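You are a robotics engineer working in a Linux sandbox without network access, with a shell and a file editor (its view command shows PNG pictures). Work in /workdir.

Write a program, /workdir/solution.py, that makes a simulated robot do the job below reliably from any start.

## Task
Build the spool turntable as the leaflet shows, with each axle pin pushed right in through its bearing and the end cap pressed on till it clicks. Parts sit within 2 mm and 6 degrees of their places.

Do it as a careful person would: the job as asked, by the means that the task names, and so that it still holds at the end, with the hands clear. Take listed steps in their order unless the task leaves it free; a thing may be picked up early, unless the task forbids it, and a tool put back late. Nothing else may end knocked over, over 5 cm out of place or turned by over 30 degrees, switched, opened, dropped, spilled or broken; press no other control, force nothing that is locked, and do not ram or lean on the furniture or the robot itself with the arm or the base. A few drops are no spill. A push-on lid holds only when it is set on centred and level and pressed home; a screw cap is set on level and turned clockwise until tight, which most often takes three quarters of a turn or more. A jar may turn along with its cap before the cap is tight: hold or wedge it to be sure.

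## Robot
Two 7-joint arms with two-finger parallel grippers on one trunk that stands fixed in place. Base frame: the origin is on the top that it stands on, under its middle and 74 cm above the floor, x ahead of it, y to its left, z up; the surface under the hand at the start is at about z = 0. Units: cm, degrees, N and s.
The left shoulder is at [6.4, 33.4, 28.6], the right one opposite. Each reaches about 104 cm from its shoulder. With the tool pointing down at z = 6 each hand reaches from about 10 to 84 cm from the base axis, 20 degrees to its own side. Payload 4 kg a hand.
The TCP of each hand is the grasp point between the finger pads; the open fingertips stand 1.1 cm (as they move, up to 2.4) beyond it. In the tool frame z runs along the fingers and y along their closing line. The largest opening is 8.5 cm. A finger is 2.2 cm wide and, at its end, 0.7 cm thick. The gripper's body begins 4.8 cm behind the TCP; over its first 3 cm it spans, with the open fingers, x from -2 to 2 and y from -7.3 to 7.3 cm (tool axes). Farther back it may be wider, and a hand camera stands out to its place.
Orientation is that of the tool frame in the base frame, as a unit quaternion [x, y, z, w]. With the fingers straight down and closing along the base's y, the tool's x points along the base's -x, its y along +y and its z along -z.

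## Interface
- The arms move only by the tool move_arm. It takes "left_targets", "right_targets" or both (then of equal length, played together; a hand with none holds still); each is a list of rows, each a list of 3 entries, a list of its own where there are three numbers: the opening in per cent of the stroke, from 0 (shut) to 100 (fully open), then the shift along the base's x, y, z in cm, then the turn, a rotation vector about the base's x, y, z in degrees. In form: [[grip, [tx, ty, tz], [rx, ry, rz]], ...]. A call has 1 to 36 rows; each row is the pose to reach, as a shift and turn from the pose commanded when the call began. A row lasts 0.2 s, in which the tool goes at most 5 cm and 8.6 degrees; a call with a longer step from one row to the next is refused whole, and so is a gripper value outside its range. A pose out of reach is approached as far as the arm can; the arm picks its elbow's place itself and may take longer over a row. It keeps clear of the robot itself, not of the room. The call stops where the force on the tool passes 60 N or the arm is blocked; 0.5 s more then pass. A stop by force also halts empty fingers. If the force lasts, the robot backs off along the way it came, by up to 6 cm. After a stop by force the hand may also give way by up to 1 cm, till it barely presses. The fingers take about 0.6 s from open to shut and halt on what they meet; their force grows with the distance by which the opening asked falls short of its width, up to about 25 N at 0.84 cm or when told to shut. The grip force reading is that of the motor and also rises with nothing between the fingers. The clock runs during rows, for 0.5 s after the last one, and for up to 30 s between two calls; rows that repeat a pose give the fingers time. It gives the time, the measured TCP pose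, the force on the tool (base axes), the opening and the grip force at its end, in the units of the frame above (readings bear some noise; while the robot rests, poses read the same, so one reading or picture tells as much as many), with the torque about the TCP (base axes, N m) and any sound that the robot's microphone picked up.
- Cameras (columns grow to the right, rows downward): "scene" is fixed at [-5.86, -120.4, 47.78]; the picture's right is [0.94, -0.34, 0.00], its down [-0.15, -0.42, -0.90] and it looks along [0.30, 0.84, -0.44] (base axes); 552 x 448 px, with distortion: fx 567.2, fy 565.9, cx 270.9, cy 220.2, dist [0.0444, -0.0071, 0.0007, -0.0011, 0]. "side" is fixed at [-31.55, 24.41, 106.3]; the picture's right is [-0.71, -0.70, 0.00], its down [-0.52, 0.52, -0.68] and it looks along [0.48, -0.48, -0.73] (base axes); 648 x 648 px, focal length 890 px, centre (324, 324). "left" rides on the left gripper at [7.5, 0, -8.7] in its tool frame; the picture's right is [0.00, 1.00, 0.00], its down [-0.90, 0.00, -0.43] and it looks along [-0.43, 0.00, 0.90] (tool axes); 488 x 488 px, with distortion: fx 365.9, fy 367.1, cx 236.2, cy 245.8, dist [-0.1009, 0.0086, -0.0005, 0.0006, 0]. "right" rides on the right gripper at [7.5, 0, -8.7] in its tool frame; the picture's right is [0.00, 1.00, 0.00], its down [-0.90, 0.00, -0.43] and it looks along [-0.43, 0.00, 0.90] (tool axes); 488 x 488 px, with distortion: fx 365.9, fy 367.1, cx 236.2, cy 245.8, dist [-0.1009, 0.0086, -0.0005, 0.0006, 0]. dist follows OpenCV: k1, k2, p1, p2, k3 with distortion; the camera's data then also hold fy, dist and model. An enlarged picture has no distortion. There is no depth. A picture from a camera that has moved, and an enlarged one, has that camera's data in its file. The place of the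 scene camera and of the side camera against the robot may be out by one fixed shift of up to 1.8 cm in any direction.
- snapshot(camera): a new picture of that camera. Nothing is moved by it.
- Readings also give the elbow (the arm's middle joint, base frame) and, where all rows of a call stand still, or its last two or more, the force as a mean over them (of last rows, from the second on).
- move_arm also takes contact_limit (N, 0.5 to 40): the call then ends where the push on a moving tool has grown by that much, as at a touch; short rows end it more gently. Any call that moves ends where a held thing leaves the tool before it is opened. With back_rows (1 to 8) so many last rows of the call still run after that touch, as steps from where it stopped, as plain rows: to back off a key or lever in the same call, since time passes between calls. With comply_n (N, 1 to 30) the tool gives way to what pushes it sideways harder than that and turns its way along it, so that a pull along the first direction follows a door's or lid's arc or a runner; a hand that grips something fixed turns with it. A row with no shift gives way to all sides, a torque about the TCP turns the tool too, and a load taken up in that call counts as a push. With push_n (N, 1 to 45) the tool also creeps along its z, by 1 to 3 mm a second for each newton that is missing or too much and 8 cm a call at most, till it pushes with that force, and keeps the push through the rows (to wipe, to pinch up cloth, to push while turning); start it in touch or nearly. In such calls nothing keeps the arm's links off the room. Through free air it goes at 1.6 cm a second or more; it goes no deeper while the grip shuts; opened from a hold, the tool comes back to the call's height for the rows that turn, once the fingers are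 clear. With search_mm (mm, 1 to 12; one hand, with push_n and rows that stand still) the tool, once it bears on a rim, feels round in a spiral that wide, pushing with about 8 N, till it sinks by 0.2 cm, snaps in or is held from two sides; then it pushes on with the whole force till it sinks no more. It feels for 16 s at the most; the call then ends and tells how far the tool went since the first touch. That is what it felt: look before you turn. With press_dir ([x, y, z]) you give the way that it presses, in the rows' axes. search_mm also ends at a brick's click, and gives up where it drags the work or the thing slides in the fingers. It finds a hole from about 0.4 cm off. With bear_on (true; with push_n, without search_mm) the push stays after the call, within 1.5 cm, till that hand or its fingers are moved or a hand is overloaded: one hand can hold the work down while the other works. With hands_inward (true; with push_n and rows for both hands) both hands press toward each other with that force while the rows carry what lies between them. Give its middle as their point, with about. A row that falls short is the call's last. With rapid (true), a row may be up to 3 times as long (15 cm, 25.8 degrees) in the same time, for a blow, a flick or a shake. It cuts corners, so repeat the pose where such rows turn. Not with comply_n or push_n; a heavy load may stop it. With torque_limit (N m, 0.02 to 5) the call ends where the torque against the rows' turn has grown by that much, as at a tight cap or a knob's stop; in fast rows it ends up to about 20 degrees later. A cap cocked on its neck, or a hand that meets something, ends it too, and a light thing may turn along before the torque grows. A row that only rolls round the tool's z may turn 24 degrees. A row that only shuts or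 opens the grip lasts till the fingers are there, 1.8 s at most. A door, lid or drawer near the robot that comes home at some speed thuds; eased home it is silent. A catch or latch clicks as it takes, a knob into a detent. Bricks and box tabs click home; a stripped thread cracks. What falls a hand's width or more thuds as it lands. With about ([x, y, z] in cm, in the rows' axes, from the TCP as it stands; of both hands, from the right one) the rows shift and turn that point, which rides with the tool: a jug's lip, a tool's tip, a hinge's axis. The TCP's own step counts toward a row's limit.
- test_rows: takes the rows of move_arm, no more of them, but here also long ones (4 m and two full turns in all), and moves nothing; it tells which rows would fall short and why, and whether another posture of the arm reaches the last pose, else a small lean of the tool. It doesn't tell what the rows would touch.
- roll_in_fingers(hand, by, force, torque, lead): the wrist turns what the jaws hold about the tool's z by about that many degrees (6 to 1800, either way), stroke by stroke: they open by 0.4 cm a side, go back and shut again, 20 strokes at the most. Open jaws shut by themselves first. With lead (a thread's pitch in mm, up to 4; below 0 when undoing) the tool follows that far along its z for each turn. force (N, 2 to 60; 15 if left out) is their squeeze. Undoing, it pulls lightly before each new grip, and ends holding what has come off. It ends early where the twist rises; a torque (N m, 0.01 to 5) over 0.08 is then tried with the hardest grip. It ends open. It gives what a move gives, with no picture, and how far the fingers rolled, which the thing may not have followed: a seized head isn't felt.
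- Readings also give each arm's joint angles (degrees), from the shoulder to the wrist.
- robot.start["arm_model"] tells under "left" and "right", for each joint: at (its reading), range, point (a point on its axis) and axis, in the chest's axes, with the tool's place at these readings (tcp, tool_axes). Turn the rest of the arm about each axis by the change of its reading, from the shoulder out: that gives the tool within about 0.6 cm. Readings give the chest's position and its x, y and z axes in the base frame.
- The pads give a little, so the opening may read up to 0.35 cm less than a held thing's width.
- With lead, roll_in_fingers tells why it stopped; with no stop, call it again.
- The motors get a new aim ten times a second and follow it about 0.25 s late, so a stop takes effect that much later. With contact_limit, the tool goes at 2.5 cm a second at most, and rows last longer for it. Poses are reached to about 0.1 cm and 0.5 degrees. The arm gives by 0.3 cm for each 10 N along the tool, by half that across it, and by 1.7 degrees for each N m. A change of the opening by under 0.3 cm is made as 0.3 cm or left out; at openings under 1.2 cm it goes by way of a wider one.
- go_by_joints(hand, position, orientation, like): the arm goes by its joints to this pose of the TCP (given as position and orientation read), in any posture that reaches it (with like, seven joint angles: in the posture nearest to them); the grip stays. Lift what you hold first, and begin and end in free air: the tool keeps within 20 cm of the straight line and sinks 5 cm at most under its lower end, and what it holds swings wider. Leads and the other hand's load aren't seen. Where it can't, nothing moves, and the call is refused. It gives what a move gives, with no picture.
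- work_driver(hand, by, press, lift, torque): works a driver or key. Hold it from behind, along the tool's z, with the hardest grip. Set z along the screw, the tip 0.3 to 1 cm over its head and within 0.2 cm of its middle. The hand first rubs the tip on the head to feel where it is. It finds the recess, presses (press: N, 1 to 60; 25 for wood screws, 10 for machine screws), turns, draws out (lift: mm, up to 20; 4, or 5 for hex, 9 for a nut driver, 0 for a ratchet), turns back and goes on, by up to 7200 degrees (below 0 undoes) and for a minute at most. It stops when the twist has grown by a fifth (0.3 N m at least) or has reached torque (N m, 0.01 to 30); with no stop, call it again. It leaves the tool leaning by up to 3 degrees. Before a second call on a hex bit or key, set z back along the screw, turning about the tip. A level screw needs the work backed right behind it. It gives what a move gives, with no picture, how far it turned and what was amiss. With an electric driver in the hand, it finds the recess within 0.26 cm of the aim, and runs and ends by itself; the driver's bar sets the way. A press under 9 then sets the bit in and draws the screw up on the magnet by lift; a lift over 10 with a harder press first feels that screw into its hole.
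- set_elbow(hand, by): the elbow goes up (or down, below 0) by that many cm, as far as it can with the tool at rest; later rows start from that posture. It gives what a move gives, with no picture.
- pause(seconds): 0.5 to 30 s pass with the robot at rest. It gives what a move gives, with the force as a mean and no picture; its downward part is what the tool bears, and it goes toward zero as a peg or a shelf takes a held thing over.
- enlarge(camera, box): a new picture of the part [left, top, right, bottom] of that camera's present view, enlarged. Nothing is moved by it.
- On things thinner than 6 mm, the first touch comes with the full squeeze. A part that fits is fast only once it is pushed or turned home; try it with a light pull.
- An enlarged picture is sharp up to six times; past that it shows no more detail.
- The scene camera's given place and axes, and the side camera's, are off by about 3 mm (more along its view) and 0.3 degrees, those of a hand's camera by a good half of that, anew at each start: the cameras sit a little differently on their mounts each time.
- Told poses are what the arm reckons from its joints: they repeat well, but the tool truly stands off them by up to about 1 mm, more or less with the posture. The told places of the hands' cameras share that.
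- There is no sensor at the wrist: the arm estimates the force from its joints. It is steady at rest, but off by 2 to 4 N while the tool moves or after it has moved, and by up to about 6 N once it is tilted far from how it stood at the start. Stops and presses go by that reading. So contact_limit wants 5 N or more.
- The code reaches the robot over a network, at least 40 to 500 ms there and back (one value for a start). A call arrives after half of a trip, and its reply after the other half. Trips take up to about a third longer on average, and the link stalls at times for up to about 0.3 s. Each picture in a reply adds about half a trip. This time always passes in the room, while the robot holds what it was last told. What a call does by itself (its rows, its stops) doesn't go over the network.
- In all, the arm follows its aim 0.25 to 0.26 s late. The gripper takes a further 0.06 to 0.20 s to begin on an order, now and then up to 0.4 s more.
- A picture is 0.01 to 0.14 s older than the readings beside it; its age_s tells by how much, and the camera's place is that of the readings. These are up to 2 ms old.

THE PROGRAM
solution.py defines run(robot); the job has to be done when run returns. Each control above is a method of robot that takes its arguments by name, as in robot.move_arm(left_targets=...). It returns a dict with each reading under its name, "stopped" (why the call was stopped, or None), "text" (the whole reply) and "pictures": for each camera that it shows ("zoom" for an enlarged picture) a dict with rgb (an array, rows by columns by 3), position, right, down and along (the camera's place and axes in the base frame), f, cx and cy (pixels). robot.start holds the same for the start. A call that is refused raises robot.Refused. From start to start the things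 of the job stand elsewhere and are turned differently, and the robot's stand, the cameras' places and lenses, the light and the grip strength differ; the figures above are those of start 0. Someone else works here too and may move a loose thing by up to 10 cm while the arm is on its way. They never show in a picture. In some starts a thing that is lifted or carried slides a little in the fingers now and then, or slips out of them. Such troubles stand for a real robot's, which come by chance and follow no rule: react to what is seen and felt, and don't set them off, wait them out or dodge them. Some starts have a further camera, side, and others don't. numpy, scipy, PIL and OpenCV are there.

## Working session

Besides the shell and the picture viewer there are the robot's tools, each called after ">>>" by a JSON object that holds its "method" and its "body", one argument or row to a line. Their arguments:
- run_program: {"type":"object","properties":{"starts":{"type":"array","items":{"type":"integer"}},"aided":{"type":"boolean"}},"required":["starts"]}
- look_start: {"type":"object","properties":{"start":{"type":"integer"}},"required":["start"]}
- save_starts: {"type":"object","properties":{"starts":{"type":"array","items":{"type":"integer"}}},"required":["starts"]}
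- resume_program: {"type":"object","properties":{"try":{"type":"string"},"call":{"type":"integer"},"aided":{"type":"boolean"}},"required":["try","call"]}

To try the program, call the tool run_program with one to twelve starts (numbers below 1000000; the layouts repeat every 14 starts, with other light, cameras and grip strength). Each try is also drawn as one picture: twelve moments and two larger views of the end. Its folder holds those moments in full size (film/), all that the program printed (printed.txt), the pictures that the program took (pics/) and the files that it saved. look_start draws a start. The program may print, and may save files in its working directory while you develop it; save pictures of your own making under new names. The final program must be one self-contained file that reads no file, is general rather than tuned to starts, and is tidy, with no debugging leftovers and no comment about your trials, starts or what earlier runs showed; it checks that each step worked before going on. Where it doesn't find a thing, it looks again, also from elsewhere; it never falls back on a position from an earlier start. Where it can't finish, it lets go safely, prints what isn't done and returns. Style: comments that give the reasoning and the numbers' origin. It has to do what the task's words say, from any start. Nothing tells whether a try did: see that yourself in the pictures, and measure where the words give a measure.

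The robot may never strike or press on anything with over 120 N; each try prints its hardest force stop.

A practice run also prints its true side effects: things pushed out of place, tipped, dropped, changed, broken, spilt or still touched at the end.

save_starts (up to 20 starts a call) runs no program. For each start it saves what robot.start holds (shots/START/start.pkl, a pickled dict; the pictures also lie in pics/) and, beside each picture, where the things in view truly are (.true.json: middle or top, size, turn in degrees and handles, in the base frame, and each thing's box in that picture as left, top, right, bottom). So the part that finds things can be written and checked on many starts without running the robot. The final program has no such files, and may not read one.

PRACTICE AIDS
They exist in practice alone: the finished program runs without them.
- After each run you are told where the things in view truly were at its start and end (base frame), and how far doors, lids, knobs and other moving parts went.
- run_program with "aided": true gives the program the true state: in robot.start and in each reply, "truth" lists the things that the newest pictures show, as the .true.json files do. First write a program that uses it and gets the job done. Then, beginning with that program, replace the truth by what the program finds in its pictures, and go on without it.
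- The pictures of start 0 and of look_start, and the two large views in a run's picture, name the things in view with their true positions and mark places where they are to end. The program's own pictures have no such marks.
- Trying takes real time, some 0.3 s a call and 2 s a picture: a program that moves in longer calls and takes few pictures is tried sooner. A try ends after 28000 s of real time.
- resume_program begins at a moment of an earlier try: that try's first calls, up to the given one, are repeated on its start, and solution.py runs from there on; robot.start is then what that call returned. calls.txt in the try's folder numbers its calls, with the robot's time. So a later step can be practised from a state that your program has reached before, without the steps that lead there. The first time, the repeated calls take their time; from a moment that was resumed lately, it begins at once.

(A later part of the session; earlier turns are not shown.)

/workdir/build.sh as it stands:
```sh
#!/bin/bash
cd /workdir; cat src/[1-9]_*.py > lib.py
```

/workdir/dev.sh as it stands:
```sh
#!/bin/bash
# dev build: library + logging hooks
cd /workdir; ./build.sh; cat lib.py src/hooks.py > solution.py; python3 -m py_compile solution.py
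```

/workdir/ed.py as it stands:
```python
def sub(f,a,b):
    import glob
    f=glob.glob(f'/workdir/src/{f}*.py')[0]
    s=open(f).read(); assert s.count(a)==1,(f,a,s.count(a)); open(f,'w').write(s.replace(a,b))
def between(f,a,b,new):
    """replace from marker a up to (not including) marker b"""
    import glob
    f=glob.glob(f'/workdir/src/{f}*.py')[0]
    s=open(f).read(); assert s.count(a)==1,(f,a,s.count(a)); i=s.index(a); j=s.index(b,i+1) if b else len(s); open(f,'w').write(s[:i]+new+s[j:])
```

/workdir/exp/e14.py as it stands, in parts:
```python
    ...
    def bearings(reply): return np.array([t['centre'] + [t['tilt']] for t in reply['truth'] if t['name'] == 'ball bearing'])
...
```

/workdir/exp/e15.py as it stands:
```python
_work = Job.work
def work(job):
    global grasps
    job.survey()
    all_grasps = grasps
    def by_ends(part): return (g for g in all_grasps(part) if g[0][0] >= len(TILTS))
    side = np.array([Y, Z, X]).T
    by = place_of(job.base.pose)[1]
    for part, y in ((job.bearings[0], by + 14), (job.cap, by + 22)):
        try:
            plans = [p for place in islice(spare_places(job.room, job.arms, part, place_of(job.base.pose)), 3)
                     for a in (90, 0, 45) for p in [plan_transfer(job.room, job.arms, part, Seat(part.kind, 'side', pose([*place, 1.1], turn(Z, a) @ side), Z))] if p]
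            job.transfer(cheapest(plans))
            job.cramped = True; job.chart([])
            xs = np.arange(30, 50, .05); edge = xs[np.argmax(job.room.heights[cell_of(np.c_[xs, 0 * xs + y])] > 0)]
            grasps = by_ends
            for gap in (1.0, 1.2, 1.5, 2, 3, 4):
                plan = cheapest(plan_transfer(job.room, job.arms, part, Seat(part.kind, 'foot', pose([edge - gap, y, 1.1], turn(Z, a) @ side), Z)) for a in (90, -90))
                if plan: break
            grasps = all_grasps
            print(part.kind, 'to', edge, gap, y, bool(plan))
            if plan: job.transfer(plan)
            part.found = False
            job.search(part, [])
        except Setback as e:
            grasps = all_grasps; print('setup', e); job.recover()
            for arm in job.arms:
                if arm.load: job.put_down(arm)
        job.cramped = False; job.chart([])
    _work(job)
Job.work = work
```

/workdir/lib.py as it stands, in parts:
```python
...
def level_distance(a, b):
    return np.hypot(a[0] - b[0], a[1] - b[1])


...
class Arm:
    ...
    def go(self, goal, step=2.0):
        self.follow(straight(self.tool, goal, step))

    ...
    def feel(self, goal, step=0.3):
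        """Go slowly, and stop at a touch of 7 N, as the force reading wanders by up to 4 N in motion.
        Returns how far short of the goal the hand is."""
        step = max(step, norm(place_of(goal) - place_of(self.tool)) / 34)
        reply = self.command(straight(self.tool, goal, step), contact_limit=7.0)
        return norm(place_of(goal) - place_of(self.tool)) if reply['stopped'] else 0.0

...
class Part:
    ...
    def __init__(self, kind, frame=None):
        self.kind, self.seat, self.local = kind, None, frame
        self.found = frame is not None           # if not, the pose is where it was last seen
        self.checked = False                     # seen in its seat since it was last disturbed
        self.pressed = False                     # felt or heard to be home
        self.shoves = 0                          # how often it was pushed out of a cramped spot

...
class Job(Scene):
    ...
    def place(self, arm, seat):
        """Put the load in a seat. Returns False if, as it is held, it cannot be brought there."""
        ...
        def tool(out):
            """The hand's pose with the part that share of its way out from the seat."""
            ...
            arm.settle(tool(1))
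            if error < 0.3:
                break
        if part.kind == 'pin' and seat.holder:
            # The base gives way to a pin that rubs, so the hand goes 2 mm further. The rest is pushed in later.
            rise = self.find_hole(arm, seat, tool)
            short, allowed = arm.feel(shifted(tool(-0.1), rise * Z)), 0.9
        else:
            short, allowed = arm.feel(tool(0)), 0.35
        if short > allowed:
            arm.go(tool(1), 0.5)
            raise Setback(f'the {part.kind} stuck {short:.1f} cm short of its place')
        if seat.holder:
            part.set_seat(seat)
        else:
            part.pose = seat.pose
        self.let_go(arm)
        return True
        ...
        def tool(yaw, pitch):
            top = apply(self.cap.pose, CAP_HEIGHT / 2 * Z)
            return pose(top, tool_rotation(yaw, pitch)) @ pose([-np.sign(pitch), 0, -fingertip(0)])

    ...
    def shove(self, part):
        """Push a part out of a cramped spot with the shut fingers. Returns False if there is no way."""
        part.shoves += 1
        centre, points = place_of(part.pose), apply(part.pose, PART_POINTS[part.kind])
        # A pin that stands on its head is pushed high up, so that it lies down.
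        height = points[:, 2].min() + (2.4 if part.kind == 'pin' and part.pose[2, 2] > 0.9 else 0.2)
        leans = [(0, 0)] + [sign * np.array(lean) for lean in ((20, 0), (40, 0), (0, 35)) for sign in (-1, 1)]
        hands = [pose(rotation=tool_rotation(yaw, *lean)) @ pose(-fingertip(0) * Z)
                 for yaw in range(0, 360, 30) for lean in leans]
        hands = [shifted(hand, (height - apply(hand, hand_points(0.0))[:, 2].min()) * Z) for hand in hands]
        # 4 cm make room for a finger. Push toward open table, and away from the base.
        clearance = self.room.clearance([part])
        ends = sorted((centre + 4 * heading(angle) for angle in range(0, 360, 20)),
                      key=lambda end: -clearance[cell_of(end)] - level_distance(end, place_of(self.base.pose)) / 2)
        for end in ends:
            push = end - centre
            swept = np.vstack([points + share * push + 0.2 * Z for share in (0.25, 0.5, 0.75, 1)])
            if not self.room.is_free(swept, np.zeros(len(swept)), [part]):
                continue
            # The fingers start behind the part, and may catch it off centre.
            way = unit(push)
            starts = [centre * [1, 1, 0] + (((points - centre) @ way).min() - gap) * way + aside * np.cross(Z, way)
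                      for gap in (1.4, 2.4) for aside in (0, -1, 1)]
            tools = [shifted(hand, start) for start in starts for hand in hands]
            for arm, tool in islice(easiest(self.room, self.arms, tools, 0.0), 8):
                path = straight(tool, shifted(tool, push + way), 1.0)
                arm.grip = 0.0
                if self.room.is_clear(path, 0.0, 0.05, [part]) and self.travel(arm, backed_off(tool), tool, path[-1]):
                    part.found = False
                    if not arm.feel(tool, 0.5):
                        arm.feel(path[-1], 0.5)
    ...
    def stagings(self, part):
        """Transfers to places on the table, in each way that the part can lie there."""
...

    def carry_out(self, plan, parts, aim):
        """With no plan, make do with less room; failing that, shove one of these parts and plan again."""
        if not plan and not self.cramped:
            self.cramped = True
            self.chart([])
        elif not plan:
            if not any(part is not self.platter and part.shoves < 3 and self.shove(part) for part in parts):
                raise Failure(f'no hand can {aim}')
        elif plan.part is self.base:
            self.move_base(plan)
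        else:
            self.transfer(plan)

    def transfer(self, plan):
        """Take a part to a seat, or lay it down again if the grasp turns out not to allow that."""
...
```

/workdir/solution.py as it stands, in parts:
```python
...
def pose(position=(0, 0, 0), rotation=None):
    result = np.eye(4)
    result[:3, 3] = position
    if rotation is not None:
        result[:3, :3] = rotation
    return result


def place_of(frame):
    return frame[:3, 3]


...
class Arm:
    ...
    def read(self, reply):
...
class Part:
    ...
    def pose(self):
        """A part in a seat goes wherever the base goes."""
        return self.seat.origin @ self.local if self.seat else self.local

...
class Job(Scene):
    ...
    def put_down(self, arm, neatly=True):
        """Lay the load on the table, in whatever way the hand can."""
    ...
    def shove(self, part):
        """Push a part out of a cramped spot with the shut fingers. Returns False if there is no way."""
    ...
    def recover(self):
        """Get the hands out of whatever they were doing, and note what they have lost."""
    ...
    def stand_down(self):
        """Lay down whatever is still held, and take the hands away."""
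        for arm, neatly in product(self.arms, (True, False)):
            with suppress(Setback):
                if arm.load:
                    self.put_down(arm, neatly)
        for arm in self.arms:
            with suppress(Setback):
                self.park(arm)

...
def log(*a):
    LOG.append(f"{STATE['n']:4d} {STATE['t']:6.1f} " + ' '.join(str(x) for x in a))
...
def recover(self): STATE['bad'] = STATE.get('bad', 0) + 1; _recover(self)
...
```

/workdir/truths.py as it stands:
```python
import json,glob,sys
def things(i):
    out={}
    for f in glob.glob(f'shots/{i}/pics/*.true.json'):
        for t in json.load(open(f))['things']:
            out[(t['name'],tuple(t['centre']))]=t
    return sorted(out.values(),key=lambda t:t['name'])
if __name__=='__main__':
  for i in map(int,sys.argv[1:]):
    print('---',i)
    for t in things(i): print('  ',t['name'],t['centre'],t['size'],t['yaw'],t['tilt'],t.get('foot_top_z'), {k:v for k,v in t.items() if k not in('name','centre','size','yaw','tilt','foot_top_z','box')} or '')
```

```bash
cd /workdir; python3 - <<'E'
s=open('exp/e15.py').read()
s=s.replace("(job.cap, by + 22)","(job.cap, by + 6)").replace("(job.bearings[0], by + 14)","(job.bearings[0], by + 12)")
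s=s.replace("""                if arm.load: job.put_down(arm)
""","""                with suppress(Setback):
                    if arm.load: job.put_down(arm)
""")
s=s.replace("    _work(job)\n","""    global easiest
    plain = easiest
    easiest = lambda room, arms, tools, *a: plain(room, arms, [t for t in tools if abs(t[2, 1]) > .5], *a)
    pin = max(job.pins, key=lambda p: p.pose[1, 3] + p.pose[0, 3]); log('SHOVE', place_of(pin.pose))
    try: print('shove', place_of(pin.pose), job.shove(pin))
    except Setback as e: print('shove', e); job.recover()
    easiest = plain
    _work(job)
""")
open('exp/e15.py','w').write(s)
E
./dev.sh; cat exp/e15.py >> solution.py; sed -i 's/> 1300/> 1500/' solution.py
```

```text
(no output)
```

>>> {"method": "run_program", "body": {
  "starts": [1,3,13,4],
  "aided": true
}}

```text
start 1: the program ran to its end; ended at 1020 s after 605 calls; force stops 0; side effects: none; picture: runs/032_start1/film.png
truly, at the start (base frame, cm): turntable base middle [28.0, -30.8, 3.0], turned 118.0 degrees; ball bearing middle [28.9, -9.8, 1.5], turned 0.0 degrees; axle pin middle [17.6, -18.2, 0.7], turned 146.0 degrees; ball bearing middle [28.9, -13.8, 1.5], turned 0.0 degrees; axle pin middle [1.5, -21.8, 0.7], turned 151.0 degrees; ball bearing middle [28.9, -17.8, 1.5], turned 0.0 degrees; axle pin middle [6.9, -13.7, 0.7], turned -153.0 degrees; ball bearing middle [29.0, -6.4, 1.6], turned -90.0 degrees; platter middle [28.9, -49.6, 1.1], turned -12.0 degrees; end cap middle [16.5, -56.6, 0.8], turned 154.0 degrees; leaflet middle [49.5, -36.9, 13.3], turned -90.0 degrees; leaflet middle [48.9, 32.0, 13.3], turned -90.0 degrees
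truly, at the end (base frame, cm): turntable base middle [28.0, -30.9, 3.0], turned 118.0 degrees; ball bearing middle [23.8, -28.2, 1.6], turned -120.0 degrees; axle pin middle [33.2, -28.2, 1.6], turned -77.0 degrees; ball bearing middle [32.4, -28.5, 1.6], turned -65.0 degrees; axle pin middle [23.1, -27.8, 1.6], turned 43.0 degrees; ball bearing middle [28.0, -30.9, 3.2], turned -125.0 degrees; axle pin middle [27.8, -36.7, 1.6], turned 162.0 degrees; ball bearing middle [27.8, -35.8, 1.6], turned -2.0 degrees; platter middle [28.1, -30.9, 3.8], turned 41.0 degrees; end cap middle [38.7, -17.1, 0.8], turned 74.0 degrees; clamp nut middle [25.3, 30.6, 7.0], turned -90.0 degrees; leaflet middle [48.9, 32.0, 13.3], turned -90.0 degrees; fan shroud middle [22.8, 32.0, 5.0], turned -90.0 degrees; new hot end middle [20.9, 32.0, 4.4], turned -90.0 degrees
bearing to 39.650000000000134 1.0 -18.784036685114994 True
cap to 39.650000000000134 1.0 -24.784036685114994 True
shove [ 17.49 -18.14   0.65] True
Trying again: the bearing stuck 2.3 cm short of its place.
Giving up, as no hand can fit the end cap. Still to do: fit the end cap.
calls 605 t 1019.9 pics 150 cpu 283

start 3: the program ran to its end; ended at 1329 s after 762 calls; force stops 0; side effects: none; picture: runs/032_start3/film.png
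truly, at the start (base frame, cm): turntable base middle [22.1, -37.1, 3.0], turned -15.0 degrees; ball bearing middle [28.9, -9.8, 1.5], turned 0.0 degrees; axle pin middle [22.6, -26.7, 0.7], turned -170.0 degrees; ball bearing middle [28.9, -13.8, 1.5], turned 0.0 degrees; axle pin middle [16.1, -21.9, 0.7], turned -173.0 degrees; ball bearing middle [28.9, -17.8, 1.5], turned 0.0 degrees; axle pin middle [7.8, -14.3, 0.7], turned -137.0 degrees; ball bearing middle [29.0, -6.4, 1.6], turned -90.0 degrees; platter middle [27.2, -57.4, 1.1], turned -48.0 degrees; leaflet middle [51.0, -32.1, 13.3], turned -88.0 degrees; clogged hot end middle [20.9, 14.9, 1.5], turned -90.0 degrees; leaflet middle [48.9, 32.0, 13.3], turned -90.0 degrees
truly, at the end (base frame, cm): turntable base middle [25.1, -33.7, 3.0], turned -16.0 degrees; ball bearing middle [21.6, -30.1, 1.6], turned 38.0 degrees; axle pin middle [21.0, -29.5, 1.6], turned -121.0 degrees; ball bearing middle [29.9, -32.5, 1.6], turned -76.0 degrees; axle pin middle [23.5, -39.3, 1.6], turned -1.0 degrees; ball bearing middle [25.1, -33.7, 3.2], turned -114.0 degrees; axle pin middle [30.7, -32.3, 1.6], turned 119.0 degrees; ball bearing middle [23.7, -38.5, 1.6], turned 164.0 degrees; platter middle [25.1, -33.7, 3.8], turned 41.0 degrees; end cap middle [25.1, -33.7, 5.8], turned -56.0 degrees; leaflet middle [48.9, 32.0, 13.3], turned -90.0 degrees
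bearing to 41.15000000000016 1.0 -25.00813282221904 True
cap to 41.40000000000016 1.0 -31.00813282221904 True
shove [ 22.56 -26.54   0.7 ] True
Trying again: the bearing stuck 3.1 cm short of its place.
Trying again: the bearing stuck 2.4 cm short of its place.
Trying again: the bearing stuck 3.1 cm short of its place.
The turntable is built.
calls 762 t 1328.7 pics 189 cpu 375

start 13: the program ran to its end; ended at 1254 s after 734 calls; force stops 0; side effects: none; picture: runs/032_start13/film.png
truly, at the start (base frame, cm): turntable base middle [22.3, -39.5, 3.0], turned -72.0 degrees; ball bearing middle [28.9, -14.8, 1.5], turned 0.0 degrees; axle pin middle [11.0, -26.4, 0.7], turned 168.0 degrees; ball bearing middle [28.9, -18.8, 1.5], turned 0.0 degrees; axle pin middle [18.8, -27.0, 0.7], turned 179.0 degrees; ball bearing middle [28.9, -22.8, 1.5], turned 0.0 degrees; axle pin middle [19.5, -20.0, 0.7], turned 177.0 degrees; ball bearing middle [29.0, -11.4, 1.6], turned -90.0 degrees; platter middle [17.9, -58.9, 1.1], turned 108.0 degrees; end cap middle [6.5, -44.6, 0.8], turned 145.0 degrees; leaflet middle [50.8, -33.9, 13.3], turned -88.0 degrees; clogged hot end middle [20.9, 9.9, 1.5], turned -90.0 degrees; leaflet middle [48.9, 27.0, 13.3], turned -90.0 degrees
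truly, at the end (base frame, cm): turntable base middle [32.9, -42.7, 3.0], turned 48.0 degrees; ball bearing middle [34.0, -37.9, 1.6], turned -12.0 degrees; axle pin middle [37.2, -46.7, 1.6], turned -134.0 degrees; ball bearing middle [28.2, -44.3, 1.6], turned 106.0 degrees; axle pin middle [27.3, -44.5, 1.6], turned -56.0 degrees; ball bearing middle [32.9, -42.7, 3.2], turned -176.0 degrees; axle pin middle [34.1, -37.0, 1.6], turned -177.0 degrees; ball bearing middle [36.6, -46.1, 1.6], turned -132.0 degrees; platter middle [32.9, -42.7, 3.8], turned 118.0 degrees; end cap middle [32.9, -42.7, 5.8], turned 37.0 degrees; leaflet middle [48.9, 27.0, 13.3], turned -90.0 degrees
bearing to 40.900000000000155 1.0 -27.617389396606903 True
cap to 40.900000000000155 1.0 -33.6173893966069 True
shove [ 19.31 -20.04   0.69] True
The turntable is built.
calls 734 t 1253.9 pics 183 cpu 295

start 4: the program ran to its end; ended at 193 s after 132 calls; force stops 0; side effects: none; picture: runs/032_start4/film.png
truly, at the start (base frame, cm): turntable base middle [19.6, -27.1, 3.0], turned -78.0 degrees; ball bearing middle [28.9, -4.8, 1.5], turned 0.0 degrees; axle pin middle [8.4, -17.3, 0.7], turned -148.0 degrees; ball bearing middle [28.9, -8.8, 1.5], turned 0.0 degrees; axle pin middle [14.0, -8.9, 0.7], turned 156.0 degrees; ball bearing middle [28.9, -12.8, 1.5], turned 0.0 degrees; axle pin middle [23.9, 1.6, 0.7], turned -164.0 degrees; ball bearing middle [29.0, -1.4, 1.6], turned -90.0 degrees; platter middle [21.3, -48.4, 1.1], turned 4.0 degrees; end cap middle [9.4, -42.3, 0.8], turned 134.0 degrees; leaflet middle [48.6, -21.5, 13.3], turned -89.0 degrees; clogged hot end middle [20.9, 19.9, 1.5], turned -90.0 degrees; clamp nut middle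 [25.3, 35.6, 7.0], turned -90.0 degrees; leaflet middle [48.9, 37.0, 13.3], turned -90.0 degrees
truly, at the end (base frame, cm): turntable base middle [19.6, -27.1, 3.0], turned -78.0 degrees; ball bearing middle [28.9, -4.8, 1.5], turned 0.0 degrees; axle pin middle [8.4, -17.3, 0.7], turned -148.0 degrees; ball bearing middle [28.9, -8.8, 1.5], turned 0.0 degrees; axle pin middle [14.0, -8.9, 0.7], turned 156.0 degrees; ball bearing middle [38.0, -15.0, 1.1], turned 180.0 degrees; axle pin middle [23.9, 1.6, 0.7], turned -164.0 degrees; ball bearing middle [29.0, -1.4, 1.6], turned -90.0 degrees; platter middle [21.3, -48.4, 1.1], turned 4.0 degrees; end cap middle [9.4, -42.3, 0.8], turned 134.0 degrees; leaflet middle [48.7, -21.5, 13.3], turned -90.0 degrees; clogged hot end middle [20.9, 19.9, 1.5], turned -90.0 degrees
bearing to 38.90000000000013 1.0 -15.039824247852042 True
Traceback (most recent call last):
  File "solution.py", line 2198, in run
    try: _run(Spy(robot))
         ~~~~^^^^^^^^^^^^
  File "solution.py", line 2112, in run
    job.work()
    ~~~~~~~~^^
  File "solution.py", line 2217, in work
    job.transfer(cheapest(plans))
    ~~~~~~~~~~~~^^^^^^^^^^^^^^^^^
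  File "solution.py", line 2022, in transfer
    if plan.part is self.platter and plan.seat.holder:
       ^^^^^^^^^
AttributeError: 'NoneType' object has no attribute 'part'

calls 132 t 193.3 pics 30 cpu 31
```

```bash
cd /workdir; ./lg 032_start1 | grep -n "PICK cap\|SEARCH cap\|SHOVE\|PUT_DOWN\|!!\|test" | tail -n 12 | cut -c1-200; ./lg 032_start1 | tail -n 22 | sed -E 's/ q \[[^]]*\]//; s/ F \[[^]]*\]//' | cut -c1-150; echo; n=$(./lg 032_start3 | grep "PLACE the bearing on the post" | head -1 | cut -d' ' -f1); ./lg 032_start3 $n $((n+62)) | sed -E 's/ q \[[^]]*\]//' | grep "see\|feel\|!!\|PLACE" | cut -c1-140
```

```text
100:136 206 PICK cap right -> side cost 7.6 at [16.41 -56.65 .69] [15. 45. 0.]
121:163 250 PICK cap left -> foot cost 1.5 at [36. -9. 1.1] [0 0. 0.]
140:185 291 SEARCH cap
149:197 302 SHOVE [17.49 -18.14 .65]
406:491 792 !! place the bearing stuck 2.3 cm short of its place
461:556 908 SEARCH cap
474:573 944 SEARCH cap
487:590 982 SEARCH cap
576 949 mv l 2 [35.59 -26.55 18.4] [60 0 0] w 8.47 
578 950 wide#140 l
579 950 see#141 triangulate l cap s=.91 L=13 d=[-.06 -.08 -.05] a=1.6 z=.70 err [-.08 .06 -.1] T [38.3, -19.2, .8] y84 t180
580 950 see#142 triangulate l cap s=.10 L=13 d=[-.22 .52 1.43] a=25.4 z=2.18 err [-.29 -2.12 1.38] T [38.3, -19.2, .8] y84 t180
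581 950 see#143 triangulate l cap s=.34 L=7 d=[.45 -.07 .62] a=15.8 z=1.72 err [.25 -2.93 .92] T [38.3, -19.2, .8] y84 t180
583 955 mv l 13 [36.28 -19.19 11.9] [0 0 0] w 8.47 
585 956 see#144 triangulate l cap s=.90 L=13 d=[.13 -.03 -.13] a=2.9 z=.57 err [.05 .03 -.23] T [38.3, -19.2, .8] y84 t180
587 975 mv l 7 [36.27 -21.82 7.53] [0 20 0] w .0 
588 978 mv l 10 feel [37.8 -21.77 2.77] [0 20 0] w .0 
589 981 mv l 10 feel [35.46 -17.57 2.78] [0 20 0] w .0 
590 982 mv l 3 [33.69 -17.55 7.51] [0 20 0] w .0 
590 982 SEARCH cap
592 984 mv l 7 [32.99 -19.21 18.39] [0 0 0] w .0 
593 986 mv l 2 [32.99 -19.21 18.39] [0 0 0] w 8.51 
595 987 wide#145 l
596 987 see#146 triangulate l cap s=.90 L=13 d=[.07 .07 -.21] a=2.7 z=.54 err [-.03 .07 -.26] T [38.7, -17.1, .8] y74 t180
597 987 see#147 triangulate l cap s=.02 L=12 d=[.32 -.01 -.56] a=24.3 z=.19 err [-.03 -2.08 -.61] T [38.7, -17.1, .8] y74 t180
598 987 see#148 triangulate l cap s=.40 L=7 d=[.21 -.1 .43] a=26.3 z=1.53 err [-.39 -2.17 .73] T [38.7, -17.1, .8] y74 t180
600 992 mv l 15 [38.24 -18.88 11.71] [75 0 0] w 8.51 
602 994 see#149 triangulate l cap s=.89 L=14 d=[-.1 .08 .03] a=2.7 z=.57 err [-.12 .15 -.23] T [38.7, -17.1, .8] y74 t180
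604 1016 mv l 24 [44.98 31.35 25.14] [161 0 0] w 8.51 
605 1019 mv l 16 [33.5 60.59 32.92] [-105 0 0] w 8.51 

539 950 see#137 measure_load l bearing s=.99 L=16 d=[.09 .07 -.11] a=1.4 z=3.13 err [.12 .14 .03] T [34.8, -.9, 3.1] y-60 t90
539 950 PLACE the bearing on the post
543 956 see#138 locate l base s=.94 L=38 d=[.06 0 -.04] a=.1 z=.04 err [.17 .1 .04] T [25.0, -33.7, 3.0] y-16 t0
544 956 see#139 measure_load l bearing s=.99 L=16 d=[.04 -.01 -.01] a=.7 z=8.07 err [.13 .07 -.03] T [25.1, -33.7, 8.1] y-101 t6
546 959 mv l 3 feel [26.18 -32.35 8.03] [51 -39 0] F [-.4 -1.4 .2] w 2.21 
548 961 see#140 measure_load l bearing s=1.00 L=16 d=[.03 0. .17] a=2.3 z=6.93 err [.14 .04 .13] T [25.1, -33.6, 6.8] y-102 t5
549 961 see#141 locate l base s=.93 L=39 d=[.02 -.02 .01] a=.0 z=.05 err [.19 .07 .05] T [25.0, -33.7, 3.0] y-16 t0
552 965 mv l 12 feel [26.22 -32.39 7.35] [51 -45 0] F [-.2 -.2 .7] w 2.21 stopped in row 4 (left hand): the force on the tool changed by as 
553 966 !! place the bearing stuck 3.1 cm short of its place
555 968 PLACE the bearing on the post
559 971 see#142 locate l base s=.95 L=32 d=[-.02 .01 -.01] a=.1 z=.04 err [.17 .08 .04] T [25.0, -33.7, 3.0] y-16 t0
560 971 see#143 measure_load l bearing s=1.00 L=16 d=[-.01 .01 0.] a=.1 z=7.97 err [.12 .1 .07] T [25.0, -33.7, 7.9] y-109 t0
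562 975 mv l 3 feel [26.25 -32.51 7.8] [43 -44 0] F [-.1 -1.2 1.2] w 2.21 
564 976 see#144 measure_load l bearing s=1.00 L=16 d=[0 -.03 -.09] a=2.4 z=6.71 err [.07 .03 .01] T [25.0, -33.7, 6.7] y-109 t0
565 976 see#145 locate l base s=.92 L=34 d=[-.06 -.01 .02] a=.0 z=.06 err [.12 .07 .06] T [25.0, -33.7, 3.0] y-16 t0
568 981 mv l 13 feel [26.24 -32.56 6.95] [44 -39 0] F [2.1 -2.6 2.8] w 2.21 stopped in row 7 (left hand): the force on the tool changed by a
569 982 !! place the bearing stuck 2.4 cm short of its place
571 984 PLACE the bearing on the post
575 988 see#146 locate l base s=.94 L=38 d=[.06 .04 -.01] a=.3 z=.05 err [.17 .11 .05] T [25.0, -33.7, 3.0] y-16 t0
576 988 see#147 measure_load l bearing s=.98 L=16 d=[.04 -.01 .01] a=.1 z=8.01 err [.11 .04 .01] T [25.1, -33.7, 8.0] y-102 t5
578 991 mv l 3 feel [26.08 -32.39 8.04] [52 -39 0] F [.9 .3 0.] w 2.21 
580 992 see#148 measure_load l bearing s=1.00 L=16 d=[.01 .02 .12] a=2.5 z=6.90 err [.15 .09 .1] T [25.0, -33.7, 6.8] y-101 t5
581 992 see#149 locate l base s=.91 L=37 d=[-.03 -.03 .01] a=.0 z=.05 err [.15 .08 .05] T [25.0, -33.7, 3.0] y-16 t0
584 996 mv l 12 feel [26.18 -32.37 7.32] [51 -44 0] F [-.6 -.1 .5] w 2.21 stopped in row 5 (left hand): the force on the tool changed by as 
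585 997 !! place the bearing stuck 3.1 cm short of its place
587 1000 PLACE a spare place
591 1005 see#150 measure_load l bearing s=1.00 L=16 d=[.06 .07 -.06] a=2.3 z=3.44 err [.09 .13 .04] T [35.0, -1.0, 3.4] y-61 t89
593 1008 mv l 4 feel [33.92 -1.62 3.56] [30 51 0] F [1.4 1.3 -.8] w 2.21 
595 1009 see#151 measure_load l bearing s=.98 L=16 d=[-.03 0. -.03] a=.6 z=1.98 err [.06 .13 .08] T [34.9, -1.1, 1.9] y-51 t95
597 1012 mv l 4 feel [33.95 -1.64 2.73] [30 52 0] F [2. 1.9 3.] w 2.21 
```

```bash
cd /workdir; cat > /tmp/e6.py <<'E'
import sys; sys.path.insert(0,'/workdir')
from ed import sub, between
sub(6,"        self.shoves = 0                          # how often it was pushed out of a cramped spot","        self.dislodged = 0                       # how often it was got out of an awkward spot")
sub(8,"        part.shoves += 1\n","")
sub(8,"        for end in ends:\n","        # The fingers start behind the part. They catch it off centre only if they must, as it then veers off.\n        for asides, end in product(([0], [-1, 1]), ends):\n")
sub(8,"            # The fingers start behind the part, and may catch it off centre.\n","")
sub(8,"for aside in (0, -1, 1)]","for aside in asides]")
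sub(8,"""            if not any(part is not self.platter and part.shoves < 3 and self.shove(part) for part in parts):
""","""            if not any(part.dislodged < 5 and self.dislodge(part) for part in parts):
""")
sub(8,"failing that, shove one of these parts and plan again.","failing that, move one of these parts and plan again.")
sub(8,"    def carry_out(self, plan, parts, aim):",'''    def dislodge(self, part):
        """Lay a part at the handiest spare place. If it is there already or cannot be taken, shove it."""
        part.dislodged += 1
        plan = next(self.stagings(part), None)
        if plan and level_distance(place_of(plan.seat.pose), place_of(part.pose)) > 3:
            self.transfer(plan)
            return True
        return part is not self.platter and self.shove(part)

    def carry_out(self, plan, parts, aim):''')
sub(8,"""            short, allowed = arm.feel(tool(0)), 0.35
""","""            # A bearing that binds 8 mm or more down the post slides on by itself when it is let go.
            short, allowed = arm.feel(tool(0)), 2.35 if seat in self.steps[2] else 0.35
""")
E
python3 /tmp/e6.py; ./build.sh; awk 'length>120' lib.py; grep -n shoves lib.py
export OMP_NUM_THREADS=1 OPENBLAS_NUM_THREADS=1; nohup ./py t/fake.py 0 1 2 3 4 5 6 7 8 9 10 11 12 13 4:104 7:116 11:3 5:108 2:2001 6:2002 9:1003 0:7 3:12 13:21 12:131 1:140 > /tmp/f1.txt 2>&1 &
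sleep 570; cut -c1-230 /tmp/f1.txt
```

```text
0 OK 28s t=493 hi=[7, 7, 7, 10] 13  
1 OK 19s t=347 hi=[7, 7, 11, 9] 9  
2 OK 21s t=367 hi=[7, 7, 7, 9] 9  
3 OK 36s t=428 hi=[7, 7, 11, 10] 12  
4 OK 28s t=369 hi=[7, 7, 7, 9] 10  
5 OK 42s t=474 hi=[7, 7, 7, 10] 13  
6 OK 29s t=426 hi=[7, 7, 7, 9] 11  
7 OK 17s t=366 hi=[7, 7, 11, 9] 9  
8 OK 17s t=330 hi=[7, 7, 7, 9] 9  
9 OK 26s t=431 hi=[7, 7, 7, 10] 11  
10 OK 30s t=454 hi=[7, 7, 7, 10] 12  
11 OK 23s t=387 hi=[7, 7, 7, 9] 10  
12 OK 28s t=389 hi=[7, 20, 7, 9] 10  
13 OK 29s t=433 hi=[7, 7, 7, 10] 11  
4:104 OK 29s t=525 hi=[7, 7, 7, 9] 16 ['drop pin r=10.3 ax=0 z=0.7', 'drop pin r=7.5 ax=0 z=0.7', 'drop pin r=8.4 ax=0 z=0.7'] 
7:116 OK 71s t=561 hi=[7, 7, 11, 9, 7, 9] 16 ['drop pin r=9.0 ax=0 z=0.7', 'drop bearing r=1.8 ax=0 z=1.5', 'drop cap r=1.9 ax=0 z=6.0'] ['1xthe cap met something above its place.']
11:3 OK 24s t=456 hi=[7, 7, 7, 18, 10] 11 ['moved base to [ 29. -36.   0.]'] ['1xthe base is not where it was.']
5:108 OK 35s t=530 hi=[7, 7, 7, 10] 15 ['drop pin r=57.9 ax=0 z=0.7', 'drop pin r=47.1 ax=0 z=0.7', 'drop platter r=2.2 ax=1 z=2.0'] 
2:2001 OK 61s t=427 hi=[7, 7, 7, 9] 12 ['drop cap r=2.5 ax=-1 z=5.7'] 
6:2002 OK 65s t=504 hi=[7, 7, 7, 9] 14 ['drop cap r=4.9 ax=-1 z=3.9'] 
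9:1003 OK 64s t=511 hi=[7, 7, 7, 10] 14 ['drop cap r=3.5 ax=0 z=6.0'] 
0:7 OK 26s t=558 hi=[7, 7, 7, 10] 15 ['moved pin to [ 28. -16.   1.]'] ['1xthe pin is not where it was.']
3:12 OK 36s t=448 hi=[7, 7, 11, 10] 13 ['moved pin to [42. -6.  1.]'] ['1xthe pin is not where it was.']
13:21 OK 32s t=449 hi=[7, 7, 7, 10] 11 ['moved base to [ 29. -44.   0.]'] ['1xthe base is not where it was.']
12:131 OK 44s t=535 hi=[7, 20, 7, 9] 15 ['drop pin r=8.0 ax=0 z=0.7', 'drop pin r=9.3 ax=0 z=0.7', 'drop pin r=8.8 ax=0 z=0.7'] 
1:140 OK 65s t=593 hi=[7, 7, 11, 9] 16 ['drop platter r=1.4 ax=1 z=2.0', 'drop platter r=4.6 ax=1 z=2.0', 'drop cap r=2.0 ax=0 z=6.0'] 
```

```bash
cd /workdir; pgrep -fa fake.py; ./dev.sh; grep -c "def dislodge" solution.py; tail -n 3 solution.py | cut -c1-120; grep -c "_work = " solution.py; ls runs | tail -n 3
```

```text
1
        print('calls', STATE['n'], 't', STATE['t'], 'pics', len(REC), 'cpu', round(time.process_time()))
        open('log.txt', 'w').write('\n'.join(LOG) + '\n')
        pickle.dump(dict(rec=REC, heights=STATE['job'].room.heights), open('rec.pkl', 'wb'))
0
032_start13
032_start3
032_start4
```

```bash
cd /workdir; ls; wc solution.py lib.py
```

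```text
__pycache__
build.sh
dev.sh
dims.py
ed.py
exp
lg
lib.py
mont.py
pics
plotlay.py
py
runs
rv.py
shots
show.py
solution.py
src
src_before_tidy
src_ctx8_start
start0
t
truths.py
vt.py
  2212  14779 117567 solution.py
  2125  14169 112007 lib.py
  4337  28948 229574 total
```

```bash
cd /workdir; ./dev.sh; python3 -c "import ast;ast.parse(open('solution.py').read())"; cat src/hooks.py; cat lg
```

```text
# ======== development hooks (never in the final program) ========
import pickle, time, traceback
np.set_printoptions(precision=2, suppress=True, linewidth=200)
NAMES = {'base': 'turntable base', 'bearing': 'ball bearing', 'pin': 'axle pin', 'platter': 'platter', 'cap': 'end cap'}
LOG, REC, STATE = [], [], {'t': 0, 'truth': None, 'n': 0, 'data': None, 'job': None}
def log(*a):
    LOG.append(f"{STATE['n']:4d} {STATE['t']:6.1f} " + ' '.join(str(x) for x in a))
class Spy:
    def __init__(s, robot): s._r = robot; s.start = robot.start; s.Refused = robot.Refused
    def __getattr__(s, name):
        def call(**kw):
            STATE['n'] += 1
            if STATE['n'] > 1300 or STATE.get('bad', 0) > 9: raise RuntimeError('dev guard')
            try: r = getattr(s._r, name)(**kw)
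            except s.Refused as e:
                log('REFUSED', name, e); raise
            STATE['t'] = r.get('t', STATE['t']); STATE['truth'] = r.get('truth') or STATE['truth']
            if name == 'enlarge': STATE['data'] = r['pictures']['zoom']
            keys = ('t:', 'left_', 'right_', 'chest', 'right joints allow', 'left joints allow', 'truth')
            extra = ' | '.join(l for l in r['text'].split('\n') if l and not l.startswith(keys))
            if name == 'move_arm':
                h = 'left' if 'left_targets' in kw else 'right'
                T = pose(r[h + '_position'], Rotation.from_quat(r[h + '_orientation']).as_matrix())
                log('    mv', h[0], len(kw[h + '_targets']), 'feel' if 'contact_limit' in kw else '', place_of(T), tool_angles(T).round().astype(int), 'F', np.array(r[h + '_contact_force']), 'w', r[h + '_width'], 'q', np.round(r[h + '_joint angles']).astype(int), r['stopped'] or '', extra[:300])
            elif name == 'test_rows':
                if 'in reach' not in extra: log('    test', extra[:300])
            elif name != 'enlarge' and ('sound' in extra.lower() or 'hear' in extra.lower()): log('   ', name, extra[:200])
            return r
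        return call
def truth_error(kind, frame):
    c = apply(frame, {'base': 3.0, 'platter': 1.1, 'pin': 0.2}.get(kind, 0) * Z)
    ts = [t for t in STATE['truth'] or [] if t['name'] == NAMES[kind]]
    if not ts: return ''
    t = min(ts, key=lambda t: norm(c - t['centre']))
    return f"err {c - t['centre']} T {t['centre']} y{t['yaw']:.0f} t{t['tilt']}"
_sight = Scene.sight
def sight(self, arm, part, guesses, spread, reach, axes=np.eye(3)):
    t0 = time.process_time(); f = _sight(self, arm, part, guesses, spread, reach, axes)
    import sys; who = sys._getframe(1).f_code.co_name.replace('<listcomp>', 'lead')
    near = min(guesses, key=lambda g: norm(g - f.pose))
    log(f"  see#{len(REC)} {who} {arm.name[0]} {part.kind} s={f.support:.2f} L={f.length:.0f} d={place_of(f.pose) - place_of(near)} a={norm(rotation_vector(f.pose[:3,:3] @ near[:3,:3].T)):.1f} z={f.pose[2,3]:.2f}", truth_error(part.kind, f.pose), f"{time.process_time() - t0:.1f}s")
    record(arm, who=who, kind=part.kind, guesses=guesses, spread=spread, reach=reach, axes=axes, result=f.pose, support=f.support,
           parts=[(p.kind, p.pose) for p in self.room.parts if p.found and p is not part], rack=self.room.rack[0][1] if self.room.rack else None)
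    return f
Scene.sight = sight
def record(arm, **kw):
    d = dict(STATE['data']); d['rgb'] = cv2.imencode('.jpg', d['rgb'], [1, 97, cv2.IMWRITE_JPEG_SAMPLING_FACTOR, cv2.IMWRITE_JPEG_SAMPLING_FACTOR_444])[1]
    REC.append(dict(kw, data=d, tool=arm.tool, width=arm.width, mount=arm.mount, arm=arm.name, truth=STATE['truth'], n=STATE['n'], tint=arm.table_blueness))
_look = Arm.look
def look(self, points=None, border=0.5):
    p = _look(self, points, border)
    if points is None: log(f'  wide#{len(REC)}', self.name[0]); record(self, who='wide', kind=None)
    return p
Arm.look = look
def traced(cls, name, describe=lambda *a: '', after=None):
    inner = getattr(cls, name)
    def outer(self, *a, **k):
        log(name.upper(), describe(self, *a))
        try: r = inner(self, *a, **k)
        except Setback as e:
            log('!!', name, e); raise
        if after: log('  ->', after(self, *a))
        return r
    setattr(cls, name, outer)
traced(Job, 'pick', lambda s, p: f"{p.part.kind} {p.arm.name} -> {p.seat.name} cost {p.cost:.1f} at {place_of(p.part.pose)} {tool_angles(p.part.pose @ inverse(p.grasp)).round()}")
traced(Job, 'place', lambda s, a, seat: seat.name)
traced(Job, 'inspect', lambda s, p: p.kind, lambda s, p: f"misfit {p.seat.name} {np.array(misfit(p, p.seat))}")
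for n in ('push_pin_home', 'press_cap', 'recover', 'put_down', 'move_base'): traced(Job, n)
traced(Scene, 'search', lambda s, p, *a: p.kind)
traced(Scene, 'identify', lambda s, p, place: f'{p.kind} {place}')
traced(Scene, 'survey', after=lambda s: f"mounts {[(len(a.mounts), (a.mount - CAMERA_PLACE).round(2).tolist(), round(float(a.table_blueness), 2)) for a in s.arms]}")
_recover = Job.recover
def recover(self): STATE['bad'] = STATE.get('bad', 0) + 1; _recover(self)
Job.recover = recover
_init = Job.__init__
def init(self, robot): _init(self, robot); STATE['job'] = self
Job.__init__ = init
_run = run
def run(robot):
    try: _run(Spy(robot))
    except Exception as e: print('dev guard' if 'dev guard' in str(e) else traceback.format_exc()[-700:])
    finally:
        print('calls', STATE['n'], 't', STATE['t'], 'pics', len(REC), 'cpu', round(time.process_time()))
        open('log.txt', 'w').write('\n'.join(LOG) + '\n')
        pickle.dump(dict(rec=REC, heights=STATE['job'].room.heights), open('rec.pkl', 'wb'))
#!/bin/bash
# lg RUN [from] [to]: condensed log
f=$(ls -d /workdir/runs/$1* | head -1)/log.txt
awk -v a=${2:-0} -v b=${3:-99999} '$1>=a && $1<=b' $f | sed -E 's/^ *([0-9]+) +([0-9]+)\.[0-9] +/\1 \2 /; s/  +/ /g; s/ [0-9.]+s$//; s/\[ /[/g; s/ \]/]/g; s/-0\. /0 /g; s/([^0-9])0\.([0-9])/\1.\2/g' 
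```

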